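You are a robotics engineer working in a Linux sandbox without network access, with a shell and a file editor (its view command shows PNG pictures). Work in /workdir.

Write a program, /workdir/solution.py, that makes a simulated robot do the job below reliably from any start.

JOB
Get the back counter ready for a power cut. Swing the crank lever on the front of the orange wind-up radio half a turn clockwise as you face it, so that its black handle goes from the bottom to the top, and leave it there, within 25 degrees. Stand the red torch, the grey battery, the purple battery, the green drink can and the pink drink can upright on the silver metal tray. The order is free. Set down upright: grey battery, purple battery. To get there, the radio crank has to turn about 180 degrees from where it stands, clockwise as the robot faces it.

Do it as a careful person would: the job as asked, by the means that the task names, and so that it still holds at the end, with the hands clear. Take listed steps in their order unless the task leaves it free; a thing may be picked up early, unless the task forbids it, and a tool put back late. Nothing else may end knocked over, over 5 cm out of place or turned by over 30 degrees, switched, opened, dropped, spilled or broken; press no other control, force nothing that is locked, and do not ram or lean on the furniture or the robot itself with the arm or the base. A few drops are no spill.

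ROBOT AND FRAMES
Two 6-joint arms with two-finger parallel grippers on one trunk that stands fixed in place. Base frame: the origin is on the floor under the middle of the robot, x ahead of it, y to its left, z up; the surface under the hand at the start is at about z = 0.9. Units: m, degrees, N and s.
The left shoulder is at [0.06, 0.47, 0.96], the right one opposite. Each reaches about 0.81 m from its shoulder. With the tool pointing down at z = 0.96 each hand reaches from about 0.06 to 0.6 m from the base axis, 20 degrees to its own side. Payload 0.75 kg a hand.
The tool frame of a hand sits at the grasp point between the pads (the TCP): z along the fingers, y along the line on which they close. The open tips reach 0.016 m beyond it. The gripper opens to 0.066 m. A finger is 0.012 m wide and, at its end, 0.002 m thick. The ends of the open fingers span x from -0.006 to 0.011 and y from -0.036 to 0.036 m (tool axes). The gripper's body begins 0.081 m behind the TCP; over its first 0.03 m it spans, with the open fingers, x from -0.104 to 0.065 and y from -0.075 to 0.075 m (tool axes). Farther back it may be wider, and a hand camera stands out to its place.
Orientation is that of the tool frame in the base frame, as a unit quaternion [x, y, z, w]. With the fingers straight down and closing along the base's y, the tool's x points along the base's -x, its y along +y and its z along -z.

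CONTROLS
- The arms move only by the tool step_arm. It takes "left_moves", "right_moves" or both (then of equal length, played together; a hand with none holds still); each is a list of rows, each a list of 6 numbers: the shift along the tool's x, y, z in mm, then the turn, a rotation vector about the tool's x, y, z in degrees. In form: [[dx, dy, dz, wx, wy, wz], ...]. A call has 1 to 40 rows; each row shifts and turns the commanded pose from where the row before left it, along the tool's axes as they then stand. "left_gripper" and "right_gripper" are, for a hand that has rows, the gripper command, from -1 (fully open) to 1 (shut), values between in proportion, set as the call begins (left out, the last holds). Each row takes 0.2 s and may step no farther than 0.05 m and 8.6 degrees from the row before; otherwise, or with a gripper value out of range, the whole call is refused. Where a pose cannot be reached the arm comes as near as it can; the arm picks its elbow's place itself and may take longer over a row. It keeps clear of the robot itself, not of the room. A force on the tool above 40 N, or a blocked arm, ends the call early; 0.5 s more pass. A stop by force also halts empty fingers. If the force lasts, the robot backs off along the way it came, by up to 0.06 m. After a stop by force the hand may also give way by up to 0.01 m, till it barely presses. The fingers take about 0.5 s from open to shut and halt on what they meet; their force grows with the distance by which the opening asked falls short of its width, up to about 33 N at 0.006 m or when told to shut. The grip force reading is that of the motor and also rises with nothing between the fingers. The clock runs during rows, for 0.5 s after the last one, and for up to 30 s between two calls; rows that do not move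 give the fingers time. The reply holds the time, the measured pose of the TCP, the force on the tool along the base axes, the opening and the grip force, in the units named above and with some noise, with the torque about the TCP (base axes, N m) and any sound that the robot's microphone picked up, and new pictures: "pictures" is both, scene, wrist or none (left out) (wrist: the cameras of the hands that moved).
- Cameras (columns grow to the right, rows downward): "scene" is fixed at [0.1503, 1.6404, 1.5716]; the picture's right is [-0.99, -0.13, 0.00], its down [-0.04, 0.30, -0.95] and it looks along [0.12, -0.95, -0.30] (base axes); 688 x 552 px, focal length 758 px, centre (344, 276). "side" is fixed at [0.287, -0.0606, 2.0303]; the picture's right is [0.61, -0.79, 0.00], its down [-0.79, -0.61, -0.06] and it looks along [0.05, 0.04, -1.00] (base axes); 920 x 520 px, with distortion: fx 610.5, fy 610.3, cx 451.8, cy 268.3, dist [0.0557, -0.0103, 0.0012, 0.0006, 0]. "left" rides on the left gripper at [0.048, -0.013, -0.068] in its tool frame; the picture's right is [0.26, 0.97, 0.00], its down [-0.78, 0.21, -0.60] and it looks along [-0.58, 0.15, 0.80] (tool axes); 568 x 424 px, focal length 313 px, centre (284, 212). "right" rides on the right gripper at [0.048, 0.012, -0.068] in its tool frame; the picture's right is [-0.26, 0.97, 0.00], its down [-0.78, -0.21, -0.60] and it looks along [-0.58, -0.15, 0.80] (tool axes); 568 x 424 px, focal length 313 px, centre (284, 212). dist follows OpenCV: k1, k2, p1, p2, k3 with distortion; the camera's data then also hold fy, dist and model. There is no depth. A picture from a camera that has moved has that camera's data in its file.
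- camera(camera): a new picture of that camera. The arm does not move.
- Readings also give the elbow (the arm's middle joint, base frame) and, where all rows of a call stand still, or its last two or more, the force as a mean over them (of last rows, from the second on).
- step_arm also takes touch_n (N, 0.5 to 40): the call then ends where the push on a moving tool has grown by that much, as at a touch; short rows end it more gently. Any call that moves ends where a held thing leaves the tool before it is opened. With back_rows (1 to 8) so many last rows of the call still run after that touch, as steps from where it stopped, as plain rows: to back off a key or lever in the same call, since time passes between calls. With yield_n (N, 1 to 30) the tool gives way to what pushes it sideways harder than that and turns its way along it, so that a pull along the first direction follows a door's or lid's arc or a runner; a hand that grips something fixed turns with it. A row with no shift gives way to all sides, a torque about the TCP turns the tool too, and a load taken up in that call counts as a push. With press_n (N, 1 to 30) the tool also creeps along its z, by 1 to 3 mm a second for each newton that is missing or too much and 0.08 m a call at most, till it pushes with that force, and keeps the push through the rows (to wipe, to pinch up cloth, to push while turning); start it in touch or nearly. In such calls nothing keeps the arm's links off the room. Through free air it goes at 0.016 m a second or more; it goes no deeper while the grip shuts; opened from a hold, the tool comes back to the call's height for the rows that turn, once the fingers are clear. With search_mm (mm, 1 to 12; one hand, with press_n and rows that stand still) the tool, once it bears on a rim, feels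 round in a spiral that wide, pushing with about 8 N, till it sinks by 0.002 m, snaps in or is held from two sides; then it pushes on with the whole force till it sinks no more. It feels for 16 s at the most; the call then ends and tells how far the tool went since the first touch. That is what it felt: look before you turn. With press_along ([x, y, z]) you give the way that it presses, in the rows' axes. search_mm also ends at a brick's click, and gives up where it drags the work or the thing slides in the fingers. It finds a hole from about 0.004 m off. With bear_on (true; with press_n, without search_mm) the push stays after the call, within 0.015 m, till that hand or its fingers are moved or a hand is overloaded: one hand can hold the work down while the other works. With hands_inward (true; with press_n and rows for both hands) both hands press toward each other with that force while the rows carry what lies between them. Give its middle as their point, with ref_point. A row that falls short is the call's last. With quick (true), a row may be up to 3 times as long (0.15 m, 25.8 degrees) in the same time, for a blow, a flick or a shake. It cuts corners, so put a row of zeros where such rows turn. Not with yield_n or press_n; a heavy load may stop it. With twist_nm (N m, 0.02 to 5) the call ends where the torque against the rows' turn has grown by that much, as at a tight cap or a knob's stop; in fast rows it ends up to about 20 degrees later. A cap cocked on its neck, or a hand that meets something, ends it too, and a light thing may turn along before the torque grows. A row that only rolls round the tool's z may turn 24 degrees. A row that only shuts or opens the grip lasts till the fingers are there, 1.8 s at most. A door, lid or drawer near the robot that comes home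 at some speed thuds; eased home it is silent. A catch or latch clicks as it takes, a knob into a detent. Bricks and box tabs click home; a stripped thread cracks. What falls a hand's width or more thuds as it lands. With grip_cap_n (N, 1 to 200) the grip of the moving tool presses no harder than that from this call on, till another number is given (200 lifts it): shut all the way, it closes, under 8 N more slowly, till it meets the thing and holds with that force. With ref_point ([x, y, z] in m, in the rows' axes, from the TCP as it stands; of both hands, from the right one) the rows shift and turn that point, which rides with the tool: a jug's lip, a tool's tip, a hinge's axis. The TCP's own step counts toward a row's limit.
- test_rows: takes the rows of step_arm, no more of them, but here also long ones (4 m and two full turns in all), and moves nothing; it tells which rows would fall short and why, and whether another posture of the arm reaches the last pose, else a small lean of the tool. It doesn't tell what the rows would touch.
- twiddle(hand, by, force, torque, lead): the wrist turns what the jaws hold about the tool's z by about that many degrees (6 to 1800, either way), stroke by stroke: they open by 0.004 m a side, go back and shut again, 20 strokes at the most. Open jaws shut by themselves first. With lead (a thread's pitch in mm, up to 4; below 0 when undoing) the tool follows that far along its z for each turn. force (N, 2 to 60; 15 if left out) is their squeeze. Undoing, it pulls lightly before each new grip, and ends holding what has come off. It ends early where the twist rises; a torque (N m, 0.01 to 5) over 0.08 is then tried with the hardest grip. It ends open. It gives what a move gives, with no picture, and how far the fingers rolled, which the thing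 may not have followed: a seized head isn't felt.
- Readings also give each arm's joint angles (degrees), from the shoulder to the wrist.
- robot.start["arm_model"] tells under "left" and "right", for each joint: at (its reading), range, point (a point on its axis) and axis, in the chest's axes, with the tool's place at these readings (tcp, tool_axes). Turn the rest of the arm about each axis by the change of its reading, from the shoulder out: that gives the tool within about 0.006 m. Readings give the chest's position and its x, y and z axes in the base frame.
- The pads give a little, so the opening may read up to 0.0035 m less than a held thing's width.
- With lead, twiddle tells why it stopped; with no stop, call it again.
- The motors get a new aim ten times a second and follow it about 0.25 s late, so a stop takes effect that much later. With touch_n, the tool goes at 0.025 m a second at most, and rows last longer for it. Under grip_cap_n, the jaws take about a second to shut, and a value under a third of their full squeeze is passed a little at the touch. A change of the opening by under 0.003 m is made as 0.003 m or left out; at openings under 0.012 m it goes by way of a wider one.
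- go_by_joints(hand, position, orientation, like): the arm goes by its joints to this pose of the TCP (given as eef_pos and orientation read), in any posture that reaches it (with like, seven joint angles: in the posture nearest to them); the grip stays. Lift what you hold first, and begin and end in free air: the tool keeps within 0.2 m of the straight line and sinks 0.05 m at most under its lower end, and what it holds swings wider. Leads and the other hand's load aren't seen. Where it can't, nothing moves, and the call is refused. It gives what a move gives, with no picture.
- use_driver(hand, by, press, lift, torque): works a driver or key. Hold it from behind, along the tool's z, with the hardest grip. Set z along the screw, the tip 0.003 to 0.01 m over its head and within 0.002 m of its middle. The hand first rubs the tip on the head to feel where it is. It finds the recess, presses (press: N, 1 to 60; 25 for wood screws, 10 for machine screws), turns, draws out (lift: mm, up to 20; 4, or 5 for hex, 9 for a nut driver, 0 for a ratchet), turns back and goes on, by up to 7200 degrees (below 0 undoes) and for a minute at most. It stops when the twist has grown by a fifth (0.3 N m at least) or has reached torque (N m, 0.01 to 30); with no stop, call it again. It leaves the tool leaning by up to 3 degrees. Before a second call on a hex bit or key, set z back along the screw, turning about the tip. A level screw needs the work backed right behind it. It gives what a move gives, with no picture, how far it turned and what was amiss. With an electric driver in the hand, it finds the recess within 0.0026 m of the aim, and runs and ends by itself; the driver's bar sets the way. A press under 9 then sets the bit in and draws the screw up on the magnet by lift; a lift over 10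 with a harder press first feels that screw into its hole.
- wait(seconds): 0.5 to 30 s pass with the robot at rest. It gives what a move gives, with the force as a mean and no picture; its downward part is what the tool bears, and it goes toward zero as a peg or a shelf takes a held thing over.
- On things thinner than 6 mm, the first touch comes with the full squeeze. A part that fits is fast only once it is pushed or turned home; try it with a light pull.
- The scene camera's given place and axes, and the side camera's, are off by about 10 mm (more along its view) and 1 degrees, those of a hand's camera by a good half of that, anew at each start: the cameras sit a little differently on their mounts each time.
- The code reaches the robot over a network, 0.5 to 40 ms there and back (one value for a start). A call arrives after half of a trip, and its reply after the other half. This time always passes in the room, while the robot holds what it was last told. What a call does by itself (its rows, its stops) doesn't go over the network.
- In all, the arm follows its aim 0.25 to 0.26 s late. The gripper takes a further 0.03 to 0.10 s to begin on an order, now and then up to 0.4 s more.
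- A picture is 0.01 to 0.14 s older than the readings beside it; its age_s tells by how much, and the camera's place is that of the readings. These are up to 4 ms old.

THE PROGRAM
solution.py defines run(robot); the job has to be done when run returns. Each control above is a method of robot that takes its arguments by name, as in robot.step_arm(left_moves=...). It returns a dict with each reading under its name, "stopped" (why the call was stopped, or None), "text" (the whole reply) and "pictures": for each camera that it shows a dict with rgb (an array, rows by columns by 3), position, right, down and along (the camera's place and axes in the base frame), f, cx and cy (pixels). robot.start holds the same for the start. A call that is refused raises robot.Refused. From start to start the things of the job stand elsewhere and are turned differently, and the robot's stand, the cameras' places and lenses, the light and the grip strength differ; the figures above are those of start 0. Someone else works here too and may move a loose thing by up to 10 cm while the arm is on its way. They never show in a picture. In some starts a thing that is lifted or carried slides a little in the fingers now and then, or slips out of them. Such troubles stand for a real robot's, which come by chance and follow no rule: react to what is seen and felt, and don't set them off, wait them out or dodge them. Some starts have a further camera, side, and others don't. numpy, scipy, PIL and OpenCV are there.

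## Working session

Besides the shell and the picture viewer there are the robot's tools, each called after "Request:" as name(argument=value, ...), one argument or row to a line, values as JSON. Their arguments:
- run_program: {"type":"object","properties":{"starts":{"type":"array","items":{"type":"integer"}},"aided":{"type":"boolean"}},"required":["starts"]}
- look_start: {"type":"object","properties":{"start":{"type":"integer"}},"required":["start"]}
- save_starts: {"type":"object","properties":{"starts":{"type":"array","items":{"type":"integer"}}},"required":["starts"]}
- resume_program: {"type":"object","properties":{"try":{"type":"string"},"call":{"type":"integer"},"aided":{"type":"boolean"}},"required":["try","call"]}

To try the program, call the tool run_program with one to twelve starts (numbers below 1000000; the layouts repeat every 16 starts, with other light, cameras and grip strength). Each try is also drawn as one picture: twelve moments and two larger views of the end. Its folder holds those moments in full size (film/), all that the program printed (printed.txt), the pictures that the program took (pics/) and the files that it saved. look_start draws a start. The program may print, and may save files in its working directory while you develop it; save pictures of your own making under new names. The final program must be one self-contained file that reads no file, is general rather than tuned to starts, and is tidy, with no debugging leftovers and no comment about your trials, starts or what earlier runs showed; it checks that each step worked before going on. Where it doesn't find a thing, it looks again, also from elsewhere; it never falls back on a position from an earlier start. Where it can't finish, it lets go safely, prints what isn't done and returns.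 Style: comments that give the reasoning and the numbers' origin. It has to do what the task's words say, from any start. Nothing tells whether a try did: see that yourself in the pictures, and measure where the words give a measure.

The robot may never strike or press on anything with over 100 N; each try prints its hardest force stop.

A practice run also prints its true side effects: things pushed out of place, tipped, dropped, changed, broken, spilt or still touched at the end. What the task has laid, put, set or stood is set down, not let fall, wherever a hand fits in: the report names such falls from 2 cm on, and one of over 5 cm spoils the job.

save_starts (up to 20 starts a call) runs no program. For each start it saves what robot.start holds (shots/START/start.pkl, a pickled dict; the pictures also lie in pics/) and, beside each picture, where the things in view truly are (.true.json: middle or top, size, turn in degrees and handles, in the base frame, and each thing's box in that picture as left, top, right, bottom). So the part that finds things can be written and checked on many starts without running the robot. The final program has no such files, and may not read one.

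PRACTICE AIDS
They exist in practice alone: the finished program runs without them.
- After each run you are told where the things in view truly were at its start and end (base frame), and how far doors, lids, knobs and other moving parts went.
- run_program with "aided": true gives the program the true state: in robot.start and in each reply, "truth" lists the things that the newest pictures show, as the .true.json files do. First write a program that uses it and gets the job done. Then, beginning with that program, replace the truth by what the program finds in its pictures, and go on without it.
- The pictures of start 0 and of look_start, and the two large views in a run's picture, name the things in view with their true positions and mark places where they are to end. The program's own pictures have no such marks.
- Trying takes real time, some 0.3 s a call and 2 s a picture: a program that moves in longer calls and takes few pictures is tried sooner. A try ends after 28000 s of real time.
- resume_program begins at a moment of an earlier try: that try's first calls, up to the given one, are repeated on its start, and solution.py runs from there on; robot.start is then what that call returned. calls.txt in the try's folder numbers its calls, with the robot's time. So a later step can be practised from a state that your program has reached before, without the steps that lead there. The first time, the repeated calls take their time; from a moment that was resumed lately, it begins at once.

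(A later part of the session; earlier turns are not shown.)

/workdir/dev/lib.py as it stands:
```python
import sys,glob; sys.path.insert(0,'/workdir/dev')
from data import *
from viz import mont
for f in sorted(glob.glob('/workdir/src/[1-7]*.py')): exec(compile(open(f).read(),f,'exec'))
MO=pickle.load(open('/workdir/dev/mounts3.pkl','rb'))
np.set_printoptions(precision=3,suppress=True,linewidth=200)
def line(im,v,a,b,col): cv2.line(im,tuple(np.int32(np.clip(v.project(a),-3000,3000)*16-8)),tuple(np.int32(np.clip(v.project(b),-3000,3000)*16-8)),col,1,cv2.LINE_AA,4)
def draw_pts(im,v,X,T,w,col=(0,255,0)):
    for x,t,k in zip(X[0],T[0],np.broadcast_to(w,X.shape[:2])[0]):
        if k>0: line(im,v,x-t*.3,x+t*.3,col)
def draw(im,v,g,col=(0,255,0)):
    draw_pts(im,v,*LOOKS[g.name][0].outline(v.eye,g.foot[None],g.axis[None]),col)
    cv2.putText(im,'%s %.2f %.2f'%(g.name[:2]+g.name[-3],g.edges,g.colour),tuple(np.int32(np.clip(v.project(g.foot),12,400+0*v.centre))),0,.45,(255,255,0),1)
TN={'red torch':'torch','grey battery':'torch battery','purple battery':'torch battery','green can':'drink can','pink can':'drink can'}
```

```bash
cd /workdir && cat src/40_fixtures.py; cat dev/h2.py; cat dev/hook.py; cat tools/build.sh; ls runs
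```

```text
# ---------------------------------------------------------------- tray, boxes and radio

# Colour, length, width and height of the tray and of the two boxes that a hand could meet.
BOXES = {"tray": ("grey", 0.39, 0.27, 0.018), "basket": ("red", 0.345, 0.255, 0.065),
         "cash box": ("blue", 0.168, 0.25, 0.085)}


def box_score(views, name, rows, margins):
    """For rows of (x, y, yaw): how much of the box's border shows its colour inside and another
    outside, summed over the views."""
    colour, length, width, height = BOXES[name]
    along, across = np.linspace(-0.43, 0.43, 10) * length, np.linspace(-0.4, 0.4, 7) * width
    border = np.array([(u, s * width / 2, 0, s) for s in (1, -1) for u in along]
                      + [(s * length / 2, v, s, 0) for s in (1, -1) for v in across])
    phase = np.exp(1j * rows[:, 2:3])
    centre = rows[:, :1] + 1j * rows[:, 1:2]
    edge, outward = centre + phase * (border[:, 0] + 1j * border[:, 1]), phase * (border[:, 2] + 1j * border[:, 3])
    total = np.zeros(len(rows))
    for view in views:
        # The outline runs along the foot of the sides that face the camera and the top of the others.
        facing = ((view.eye[0] + 1j * view.eye[1] - edge) * outward.conj()).real > 0
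        z = TOP + height * np.where(facing, name == "tray", 1.0)
        for margin in margins:
            inner, outer = (view.index(view.project(np.stack([p.real, p.imag, z], -1)))
                            for p in (edge - margin * outward, edge + margin * outward))
            shade = view.colours[colour]
            total += (view.free[inner] * view.free[outer] * (shade[inner] - shade[outer])).mean(1) / len(margins)
        core = centre + 0.5 * (edge - centre)
        found, seen = view.colour_match(colour, np.stack([core.real, core.imag, 0 * z + TOP + height / 2], -1))
        total -= 0.5 * (seen - found)
    return total


def fit_box(views, name, near=None, within=0.0):
    """(score, (x, y, yaw)) of a box anywhere on the counter, or within some way of an earlier pose."""
    if near is None:
        rows = np.mgrid[0.32:0.8:0.025, -0.95:1.0:0.025, 0:np.pi:np.pi / 14].reshape(3, -1).T
        middles = np.c_[rows[:, :2], np.full(len(rows), TOP + 0.02)][:, None]
        around = np.array([[0.05, 0, 0], [-0.05, 0, 0], [0, 0.05, 0], [0, -0.05, 0]])
        rows = rows[sum(view.colour_match(BOXES[name][0], middles + around)[0] for view in views) > 0.4]
    else:
        limits = within * np.array([1, 1, 5])
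        rows = near + limits * np.mgrid[-1:1:13j, -1:1:13j, -1:1:9j].reshape(3, -1).T
    if not len(rows):
        return 0.0, None

    def score(rows, margins=(0.005, 0.012, 0.02)):
        # A side that is out of sight can't place the box, so it stays where it was in that respect.
        return box_score(views, name, rows, margins) - (near is not None and 0.03 * (((rows - near) / limits) ** 2).sum(1))

    values = np.concatenate([score(part, [0.025]) for part in np.array_split(rows, 1 + len(rows) // 3000)])
    return max((maximise(score, seed, [0.015, 0.015, 0.1], 8, 128) for seed in peaks(rows, values + 9, 0.04, 3)),
               key=lambda result: result[0])


# The radio is bolted square to the counter. Its parts are given from the crank's pivot on its
# front, as measured in close pictures.
PIVOT_HEIGHT = 0.985
CRANK_RADIUS = 0.05
KNOB_DEPTH = 0.066      # from the front to the middle of the black handle
HUB_FRONT, KNOB_FRONT, LEVER_FRONT, LEVER_HALF = 0.024, 0.074, 0.0226, 0.0092
KNOB = Solid([(0.0104, 0.0, 0.0104, 0.018)], [(0.0104, 0.0, 0, 0.5), (0.0104, 0.018, 1, 1.0)])
HUB = Solid([(0.0141, 0.0, 0.0141, 0.01)], [(0.0141, 0.01, 1, 1.0)])
PANELS = [(-0.038, 0.0312, 0.0725, 0.0915),     # display: y from and to, z from and to
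          (0.0694, 0.1326, 0.0826, 0.094),      # name plate
          (0.08, 0.14, -0.0726, 0.0008)]        # grille
ORANGE_SPOTS = np.array([[0, y, z] for y in (-0.055, -0.03, 0.035, 0.06) for z in (-0.06, -0.03, 0.03, 0.055)]
                        + [[0, y, 0.018] for y in (0.085, 0.125)] + [[0, 0.05, 0.085], [0, -0.052, 0.08]])


def crank_arm(degrees):
    """From the pivot toward the handle; 0 is down, and clockwise as the robot faces it passes +y."""
    angle = np.radians(degrees)
    return np.stack([0 * angle, np.sin(angle), -np.cos(angle)], -1)


def handle_offset(degrees):
    return CRANK_RADIUS * crank_arm(degrees) - [KNOB_DEPTH, 0, 0]


def radio_colours(view, pivot, axes):
    """High where the front is orange, and its panels and what lies beside it aren't."""
    def orange(local):
        found, seen = view.colour_match("orange", pivot[:, None] + np.asarray(local, float) @ axes)
        return found + 0.3 * (1 - seen)

    beyond = [[0.04, y, z] for y in (-0.13, 0.2) for z in (-0.04, 0.04)] + [[0, y, -0.105] for y in (-0.03, 0.1)]
    total = orange(ORANGE_SPOTS) - 0.5 * orange(beyond) - 0.3 * orange([[-HUB_FRONT, 0, 0]])
    for y0, y1, z0, z1 in PANELS:
        total -= 0.2 * orange([[0, y0 + t * (y1 - y0), (z0 + z1) / 2] for t in (0.15, 0.5, 0.85)])
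    return total


def radio_outline(view, pivot, axes, angle):
    """Points, tangents and weights of the panels' borders, the hub, the lever and the handle."""
    corners = np.array([[[0, y0, z0], [0, y1, z0], [0, y1, z1], [0, y0, z1]] for y0, y1, z0, z1 in PANELS])
    lines = np.roll(corners, -1, 1) - corners
    local = (corners + np.linspace(0.1, 0.9, 5)[:, None, None, None] * lines).reshape(-1, 3)
    parts = [(pivot[:, None] + local @ axes, np.tile(lines.reshape(-1, 3) / 5, (5, 1)) @ axes,
              np.full((len(pivot), len(local)), 0.7))]
    out = -axes[:, 0]
    arm, side = ((crank_arm(a)[:, None] @ axes)[:, 0] for a in (angle, angle + 90))
    parts.append(HUB.outline(view.eye, pivot + (HUB_FRONT - HUB.height) * out, out))
    parts.append(KNOB.outline(view.eye, pivot + CRANK_RADIUS * arm + (KNOB_FRONT - KNOB.height) * out, out))
    reach = np.linspace(0.017, 0.037, 6)[:, None]
    for s in (1, -1):
        line = (pivot + LEVER_FRONT * out + s * LEVER_HALF * side)[:, None] + reach * arm[:, None]
        parts.append((line, 0 * line + 0.004 * arm[:, None], np.ones(line.shape[:2])))
    return [np.concatenate(x, 1) for x in zip(*parts)]


class RadioSighting:
    """The radio in one picture, looked for anywhere or within `trust` of a known pivot.

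    place:   its pivot, with the camera's tilt taken out.
    handle:  the black handle as it appears from the hand.
    angle:   the crank's angle against the radio's own panels.
    """

    def __init__(self, view, near=None, trust=0.01):
        seed = near
        if near is None:
            grid = np.mgrid[0.55:0.85:0.012, -0.45:0.45:0.008, -0.032:0.033:0.008].reshape(3, -1).T + PIVOT_HEIGHT * UP
            seed = grid[radio_colours(view, grid, np.eye(3)).argmax()]
        shrink = int(CRANK_RADIUS * view.focal / np.linalg.norm(seed - view.eye) > 50)

        def poses(rows):
            pivot, axes = rows[:, :3], Rotation.from_rotvec(rows[:, 3:6]).as_matrix().transpose(0, 2, 1)
            handle = pivot + (handle_offset(rows[:, 6])[:, None] @ axes)[:, 0]
            return pivot, axes, handle, view.tcp + (axes @ (pivot - view.tcp)[..., None])[..., 0]

        def score(rows, shrink, wide):
            pivot, axes, handle, place = poses(rows)
            edges, seen = view.edge_match(*radio_outline(view, pivot, axes, rows[:, 6]), shrink, wide)
            black = view.colour_match("black", handle[:, None] + 0.005 * np.r_[np.eye(3), -np.eye(3)])[0]
            odd = (rows[:, 3:6] ** 2).sum(1) / view.doubt ** 2 + ((place[:, 2] - PIVOT_HEIGHT) / 0.01) ** 2
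            if near is not None:
                odd += ((place - near)[:, :2] ** 2).sum(1) / trust ** 2
            return edges + 0.3 * (1 - seen) + 0.3 * radio_colours(view, pivot, axes) + 0.15 * black - PRIOR * odd

        # Every eighth of a turn is tried, so the angle doesn't depend on what the hand believes it did.
        results = [(0.0, np.array([*seed, 0, 0, 0, angle])) for angle in range(0, 360, 45)]
        for keep, level, wide, spread in ((8, shrink, True, [0.01, 0.007, 0.007, 0.03, 0.03, 0.03, 15]),
                                          (3, 0, True, [0.004, 0.002, 0.002, 0.02, 0.02, 0.02, 8]),
                                          (3, 0, False, [0.002, 0.001, 0.001, 0.02, 0.02, 0.02, 4])):
            results = sorted((maximise(lambda rows: score(rows, level, wide), row, spread, 9) for _, row in results[:keep]),
                             key=lambda result: -result[0])
        row = results[0][1]
        pivot, axes, handle, place = poses(row[None])
        edges, seen = view.edge_match(*radio_outline(view, pivot, axes, row[None, 6]), 0, False)
        self.score = float(edges[0]) / max(float(seen[0]), 0.5)
        self.angle = (row[6] + 90) % 360 - 90
        self.handle, self.place = handle[0], at_height(place[0], PIVOT_HEIGHT)
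        self.view, self.tilt, self.error = view, -row[3:6], place_error(view, pivot[0])
from h1 import *
def match(a,b):
    out=[]
    for s in range(40):
        x,y=a[40:],b[40-s:len(b)-s]; k=np.isfinite(x+y)
        out.append(np.corrcoef(x[k],y[k])[0,1] if k.sum()>300 else 0)
    return np.array(out)
C=list(cases(['025_start49','025_start50'])); ims=[]
for g in range(0,len(C),6):
    G=C[g:g+6]; ld=G[0][3]; S=[ld.skin(c[2]) for c in G]; txt=[]
    for a,b in ((0,1),(0,2),(0,3),(0,4),(4,5),(0,5),(5,2)):
        m=match(S[a],S[b]); s=m.argmax(); o=m.copy(); o[max(0,s-4):s+5]=0
        txt.append('%2d/%3.0f %.2f %.2f'%(s,G[a][4]-G[b][4],m[s],o.max()))
    print(ld.thing.name[:7],' | '.join(txt))
    ims+=[cv2.resize(np.uint8(np.nan_to_num(np.dstack([x]*3)*500,nan=128).clip(0,255)),None,fx=2,fy=2) for x in S]
cv2.imwrite('/workdir/view/a.png',mont(ims,30))

# ================= DEBUG HOOK
import pickle, time, traceback, inspect
np.set_printoptions(precision=3, suppress=True, linewidth=220)
_LOG=[]; _F=open('trace.txt','w'); _T={}
def dbg(*a): print('[%d]'%len(_LOG),*a,file=_F,flush=True)
def mm(v): return '('+' '.join('%.1f'%(1000*x) for x in np.ravel(v))+')'
class _Rob:
    def __init__(s,r): s.r=r; s.start=r.start; s.Refused=r.Refused; s.keep('start',{},r.start)
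    def keep(s,name,kw,rep):
        _LOG.append((name,kw,rep)); _T['last']=rep
        if rep.get('truth'): _T['truth']=rep['truth']
        if rep.get('stopped'): dbg('STOPPED',rep['stopped'][8:110])
        return rep
    def __getattr__(s,name): return lambda **kw: s.keep(name,kw,getattr(s.r,name)(**kw))
_TN={'red torch':'torch','grey battery':'torch battery','purple battery':'torch battery','green can':'drink can','pink can':'drink can'}
def _near(name,p):
    c=[t for t in _T.get('truth',[]) if t['name']==_TN.get(name,name)]
    return min(c,key=lambda t:level_distance(t['centre'],p)) if c else None
def _wrap(cls,name,after=None,before=None):
    f=getattr(cls,name)
    def g(s,*a,**k):
        if before: before(s,*a,**k)
        r=f(s,*a,**k)
        if after: after(s,r,*a,**k)
        return r
    setattr(cls,name,g)
def _play(s,r,*a,**k):
    L=_T['last']
    who=[f.function for f in inspect.stack(0)[2:10] if f.function not in('g','follow','push','look_from','<listcomp>')][:2]
    dbg('  ',s.hand[0],'/'.join(who[::-1]),'t%.0f'%L['time'],'(%.0f %.0f %.1f)'%tuple(1000*s.tcp),'lag',mm(s.tcp-s.command[0]),'r%.1f'%np.degrees(np.linalg.norm(turn_vector(s.axes@s.command[1].T))),'F','%.0f,%.0f,%.0f'%tuple(L[s.hand+'_ft_force']),'w%.1f g%.0f'%(1000*s.width,L[s.hand+'_finger_force']),*(['ang %.0f'%_T['job'].scene.angle,'push %.0f'%_T['job'].push,s.pose[3:].round(),'q',np.round(L[s.hand+'_joint angles'])[[1,3]]] if 'wind' in who else []))
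_wrap(Arm,'play',_play)
_wrap(Arm,'follow',lambda s,r,*a,**k:(_F.seek(_F.tell()-1),print(' off',mm(s.tcp-s.pose[:3]),file=_F)))
def _bias(b): return np.degrees(np.linalg.solve(b.weights,b.evidence)).round(1)
def _st(s,r,views):
    for n,g in r.items():
        t=_near(n,g.place)
        dbg('see',n,'%.2f seen %.2f rng %.2f'%(g.score,g.seen,g.range),'at',mm(s.things[n].place[:2]),*(['err',mm((g.place-t['centre'])[:2]),'tilt',t['tilt']] if t else []),*(['LIES %.0f %.0f'%(heading(g.axis),np.degrees(g.axis[2]))] if lies(g.axis) else ['axis',np.degrees(g.axis[:2]).round(1)]),'bias',_bias(g.view.bias))
_wrap(Scene,'see_things',_st)
def _sr(r,_,view,*a):
    t=_near('radio crank',r.place)
    dbg('radio','%.2f %.0f'%(r.score,r.angle),mm(r.place),'handle',mm(r.handle),*([t['now'],mm(r.handle-t['handles'][0])] if t else []),'tilt',np.degrees(r.tilt).round(1),'bias',_bias(view.bias))
_wrap(RadioSighting,'__init__',_sr)
_fb=fit_box
def fit_box(views,name,*a):
    q,T=r=_fb(views,name,*a); t=name=='tray' and _near('baking tray',T)
    dbg('box',name,'%.2f'%q,T,*([mm(T[:2]-t['centre'][:2]),'%.1f'%((np.degrees(T[2])-t['yaw']+90)%180-90)] if t else [])); return r
_plan=plan
def plan(scene,todo,*a):
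    c,st=r=_plan(scene,todo,*a); dbg('PLAN %.2f'%c,[x.name[:6]+x.hand[0] for x in st],st[0].take,st[0].put); return r
_run=run
def run(robot):
    _wrap(Job,'__init__',lambda s,r,*a:_T.__setitem__('job',s))
    try: _run(_Rob(robot))
    except Exception: dbg(traceback.format_exc()); raise
    finally:
        pickle.dump(_LOG,open('log.pkl','wb')); print('calls',len(_LOG),'time',_T['last']['time'],'cpu %.0f'%time.process_time())
_wrap(Job,'pick',lambda s,r,arm,*a:dbg('picked roll %.1f'%r.grasp[5],'floor',mm(r.floor),'droop %.2f'%np.degrees(arm.droop[0])))
_ft=fit_thing
def fit_thing(view,name,place,axis=UP,trust=None):
    c=_ft(view,name,place,axis,trust)
    if trust==0.004: dbg('hover check %.2f seen %.2f'%(c.score,c.seen),mm((c.place-place)[:2]))
    return c
_wrap(Job,'set_down',lambda s,r,arm,load:dbg('contact',mm(arm.tcp[2]-load.floor-load.depth(arm.axes))),lambda s,arm,load:dbg('carried at',mm(arm.tcp[2]-load.floor-load.depth(arm.axes))))
def _sb(s,*a): Exception.__init__(s,*a); dbg('SETBACK',*a)
Setback.__init__=_sb
#!/bin/bash
cd /workdir
if [ "$1" = final ]; then cat src/[0-9]*.py > solution.py; else cat src/[0-9]*.py dev/hook.py > solution.py; fi
python -m py_compile solution.py && wc -l solution.py
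003_start0
004_start4
005_start1
005_start2
005_start3
005_start5
006_start10
006_start11
006_start12
006_start13
006_start14
006_start15
006_start16
006_start20
006_start6
006_start7
006_start8
006_start9
007_start1
007_start2
007_start3
008_start4
009_start4
010_start4
011_start11
011_start13
011_start2
011_start4
012_start13
013_start13
014_start13
015_start11
015_start13
015_start2
016_start11
016_start13
017_start11
018_start23
018_start24
018_start25
018_start27
019_start32
019_start33
019_start34
019_start35
019_start36
019_start37
019_start38
019_start39
020_start37
020_start38
021_start37
021_start39
022_start32
022_start4
022_start42
022_start43
023_start44
023_start45
023_start46
024_start47
024_start48
025_start49
025_start50
```

```bash
cd /workdir && cat dev/h1.py; cat exp/hand.py; cat dev/slides.py; cat dev/route.py | head -80; export OMP_NUM_THREADS=1 OPENBLAS_NUM_THREADS=1; cd dev && python h2.py
```

```text
from route import *
for f in sorted(glob.glob('/workdir/src/[89]*.py')): exec(compile(open(f).read(),f,'exec'))
def cases(runs):
    for run in runs:
        L=load(run); B=biases(run,L)
        for l in open(rdir(run)+'/trace.txt'):
            m=re.match(r'\[(\d+)\] INHAND (\w+ \w+) .*true \((.*)\) \| (.*)',l)
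            if m:
                i=int(m.group(1)); h=[h for h in HANDS if h in L[i-1][2]['pictures']][0]; x=np.array(m.group(4).split(),float)
                ld=Load.__new__(Load); ld.thing=Thing(m.group(2),np.zeros(3),0); ld.middle,ld.axis=x[:3],x[3:]
                yield run,i,view_of(L,i,h,B[h]),ld,float(m.group(3))
if __name__=='__main__':
    ims=[]
    for run,i,v,ld,true in cases(['025_start49']):
        q,row=ld.sight(v); axes=turn(v.tilt)@v.tool; frame=np.array([ld.axis,np.cross([0,1,0],ld.axis),[0,1,0]]); s=ld.thing.solid
        foot=v.tcp+(ld.middle-ld.axis*s.height/2+row@frame)@axes.T; im=v.rgb.copy()
        draw_pts(im,v,*s.outline(v.eye,foot[None],(axes@ld.axis)[None])); cv2.putText(im,'%d %.2f %.0f/%.0f'%(i,q,1000*row[0],true),(5,25),0,.9,(255,255,0),2); ims.append(im)
    cv2.imwrite('/workdir/view/a.png',mont(ims,6,.55)[...,::-1])

_real=_run
def _run(robot):
    rng=np.random.default_rng(int(abs(robot.start['left_eef_pos'][0]*1e4)))
    ops=Job.open_steps; pk=Job.pick; ca=Job.carry
    Job.open_steps=lambda s:[n for n in ops(s) if n!=CRANK]
    def pick(s,arm,thing,aim,grasp):
        load=pk(s,arm,thing,aim,grasp); s.cur=load
        def note(): 
            v=arm.look(); q,row=load.sight(v); t=_near(thing.name,arm.tcp)
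            dbg('INHAND',thing.name,'%.2f'%q,mm(row),'true',mm(t['centre'][2]-arm.tcp[2]-(arm.axes@load.middle)[2]),'|',*load.middle,*load.axis)
        s.note=note; note()
        for dz in {CAN:(.012,.012,-.024),TORCH:(.007,.006,-.013),CELL:(.008,.008,-.016)}[thing.solid]:
            arm.fingers(load.grip.opening); arm.shift(dz*UP); arm.fingers(0,7,grip_cap_n=GRIP_FORCE); note()
        arm.fingers(load.grip.opening); return pk(s,arm,thing,aim,grasp)
    def carry(s,arm,load,put):
        arm.rise(load.floor + load.depth(arm.axes) + CARRY_HEIGHT); s.note(); ca(s,arm,load,put); s.note()
    Job.pick=pick; Job.carry=carry
    _real(robot)
from route import *
import os
for d in sorted(glob.glob('/workdir/runs/0[12]*')):
    if not os.path.exists(d+'/log.pkl') or (len(sys.argv)>1 and not any(os.path.basename(d).startswith(a) for a in sys.argv[1:])): continue
    try: L=pickle.load(open(d+'/log.pkl','rb'))
    except Exception as e: continue
    out=[]
    for h in HANDS:
        cur=None
        for i,e in enumerate(L):
            r=e[-1] if isinstance(e,tuple) else e
            if not isinstance(r,dict) or h+'_eef_pos' not in r: continue
            p=np.array(r[h+'_eef_pos']); R=Rotation.from_quat(r[h+'_orientation']).as_matrix()
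            T=[t for t in r.get('truth') or [] if t['name'] in('torch','torch battery','drink can') and np.linalg.norm(np.array(t['centre'])-p)<.1]
            held=r[h+'_finger_force']>8 and r[h+'_width']>.027 and T
            if held:
                t=min(T,key=lambda t:np.linalg.norm(np.array(t['centre'])-p)); rel=t['centre'][2]-p[2]
                if cur is None: cur=dict(n=t['name'],i=i+1,rel=rel,s=[],t=r['time'],g=r[h+'_finger_force'],tilt=t['tilt'])
                cur['s'].append((r['time']-cur['t'],1000*(rel-cur['rel']),t['tilt']))
            elif cur:
                out.append(cur); cur=None
    txt=[]
    for c in sorted(out,key=lambda c:c['i']):
        if c['tilt']>30: continue
        s=np.array(c['s']); low=s[:,1].min()
        txt.append('%s%.0f'%(c['n'][-3],low)+(' [%d: '%c['i']+' '.join('%.0fs:%.0f'%(a,b) for a,b,_ in s[:6])+']' if low<-7 else ''))
    if txt: print(os.path.basename(d),' '.join(txt))
from lib import *
import glob
def rdir(run): return sorted(glob.glob('/workdir/runs/%s*'%run))[0]
def load(run): return pickle.load(open(rdir(run)+'/log.pkl','rb'))
def rows_path(L,i):
    """commanded path of call i (1-based trace index), from the pose read before"""
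    n,kw,r=L[i-1]; hand='left' if 'left_moves' in kw else 'right'; p=L[i-2][2]
    t=np.array(p[hand+'_eef_pos']); R=Rotation.from_quat(p[hand+'_orientation']).as_matrix(); out=[]
    for row in kw[hand+'_moves']:
        t=t+R@np.array(row[:3])/1000; R=R@turn(np.radians(row[3:])); out.append((t,R))
    return hand,out
if __name__=='__main__':
    L=load(sys.argv[1])
    for i in map(int,sys.argv[2:]):
        hand,P=rows_path(L,i); print(i,hand,L[i-1][2][hand+'_eef_pos'],L[i-1][2]['text'][:100])
        for t,R in P[::2]: print('   ',t,'az %.0f lean %.0f'%(heading(R[:,2]),np.degrees(np.arccos(-R[2,2]))))
def view_of(L,i,hand=None,bias=None):
    r=L[i-1][2]; hand=hand or [h for h in HANDS if h in r['pictures']][0]
    pose=np.array(r[hand+'_eef_pos']),Rotation.from_quat(r[hand+'_orientation']).as_matrix()
    return View(r['pictures'][hand],pose,r[hand+'_width'],bias or Bias(hand))
def shots(L): return [(i+1,h) for i,(n,k,r) in enumerate(L) for h in HANDS if h in r.get('pictures',{})]
import re
def biases(run,L):
    """the hands' biases as at the end of a run"""
    B={h:Bias(h) for h in HANDS}; S=shots(L); tr=open(rdir(run)+'/trace.txt').read().splitlines()
    for h in HANDS:
        own=[i for i,x in S if x==h][:4]; r=L[own[-1]-1][2]
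        q,B[h].mount=fit_mount(h,[L[i-1][2]['pictures'][h] for i in own],(np.array(r[h+'_eef_pos']),Rotation.from_quat(r[h+'_orientation']).as_matrix()))
    hand={i:h for i,h in S}
    for l in tr:
        m=re.match(r'\[(\d+)\] (see|radio).*bias \[(.*)\]',l)
        if m and int(m.group(1))>17 and int(m.group(1)) in hand and ('rng 0.1' in l or m.group(2)=='radio'):
            b=B[hand[int(m.group(1))]]; b.weights=np.eye(3)*1e4; b.evidence=1e4*np.radians([float(x) for x in m.group(3).split()])
    return B
def true_things(L,i):
    last={}
    for n,k,r in L[:i]:
        T=r.get('truth') or []
        for t in T: last[t.get('id') or (t['name'],t.get('body'))]=t
    return last
def tag(run): return {int(m.group(1)):m.group(2) for m in (re.match(r'\[(\d+)\]    [lr] (\S+)',l) for l in open(rdir(run)+'/trace.txt')) if m}
def things_at(L,i):
    """true things as known at call i: list of truth dicts (nearest-matched over time)"""
    cur=[]
    for n,k,r in L[:i]:
        T=[t for t in r.get('truth') or [] if t['name'] in('torch','torch battery','drink can')]; used=set()
        pairs=sorted(((np.linalg.norm(np.subtract(t['centre'],c['centre'])),a,b) for a,t in enumerate(T) for b,c in enumerate(cur) if c['name']==t['name']))
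        done=set()
        for d,a,b in pairs:
            if a in done or b in used: continue
            full=sum(c['name']==T[a]['name'] for c in cur)>=(1 if T[a]['name']=='torch' else 2)
            if d<.02 or full: cur[b]=T[a]; used.add(b); done.add(a)
        cur+=[t for a,t in enumerate(T) if a not in done]
    return cur
def true_tray(L):
    t=[t for n,k,r in L for t in r.get('truth') or [] if t['name']=='baking tray'][-1]; return np.r_[t['centre'][:2],np.radians(t['yaw'])%np.pi]
red tor 12/ 12 0.92 0.64 | 17/ 18 0.90 0.72 |  3/  3 0.96 0.53 |  0/  0 0.93 0.46 |  0/  0 0.90 0.46 |  0/  1 0.84 0.45 | 18/ 18 0.87 0.73
grey ba  8/  8 0.69 0.42 | 15/ 16 0.74 0.43 |  1/  0 0.90 0.19 |  1/  1 0.82 0.29 |  0/ -0 0.74 0.00 |  1/  1 0.77 0.09 | 13/ 15 0.67 0.29
purple  10/  9 0.75 0.46 | 17/ 16 0.81 0.45 |  3/  2 0.89 0.38 | 37/ -2 0.43 0.29 |  0/ -2 0.87 0.35 | 37/ -4 0.34 0.23 | 19/ 20 0.73 0.37
green c 13/ 13 0.54 0.40 | 28/ 26 0.40 0.22 |  6/  6 0.54 0.30 |  2/  2 0.66 0.37 |  1/ -1 0.64 0.33 |  6/  2 0.50 0.43 | 24/ 24 0.43 0.23
pink ca  8/  9 0.42 0.29 | 10/ 21 0.28 0.24 |  7/  8 0.46 0.28 |  1/  1 0.61 0.22 |  0/ -1 0.78 0.16 |  1/  0 0.57 0.20 | 20/ 21 0.34 0.26
red tor 11/ 11 0.84 0.47 | 17/ 17 0.82 0.51 |  3/  3 0.84 0.39 |  3/  2 0.86 0.35 |  0/  2 0.94 0.48 |  3/  3 0.83 0.41 | 14/ 14 0.86 0.78
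pink ca 18/ 16 0.34 0.33 | 32/ 28 0.35 0.22 |  3/  3 0.73 0.35 |  0/  0 0.79 0.35 |  1/ -3 0.58 0.37 |  1/ -3 0.50 0.33 | 23/ 30 0.20 0.19
purple  10/  9 0.77 0.20 | 18/ 16 0.76 0.11 |  6/  5 0.82 0.16 |  6/  5 0.73 0.12 |  0/  0 0.84 0.45 |  6/  5 0.65 0.22 | 12/ 11 0.79 0.43
grey ba  7/  7 0.62 0.48 | 15/ 16 0.48 0.38 |  3/  3 0.61 0.41 |  3/  3 0.55 0.48 |  0/ -3 0.79 0.11 |  3/ -0 0.57 0.34 | 11/ 17 0.57 0.47
green c 19/ 18 0.50 0.35 | 32/ 31 0.28 0.26 |  5/  6 0.62 0.45 |  0/  0 0.84 0.44 |  0/  0 0.72 0.37 |  0/  0 0.64 0.36 | 31/ 30 0.39 0.21
```

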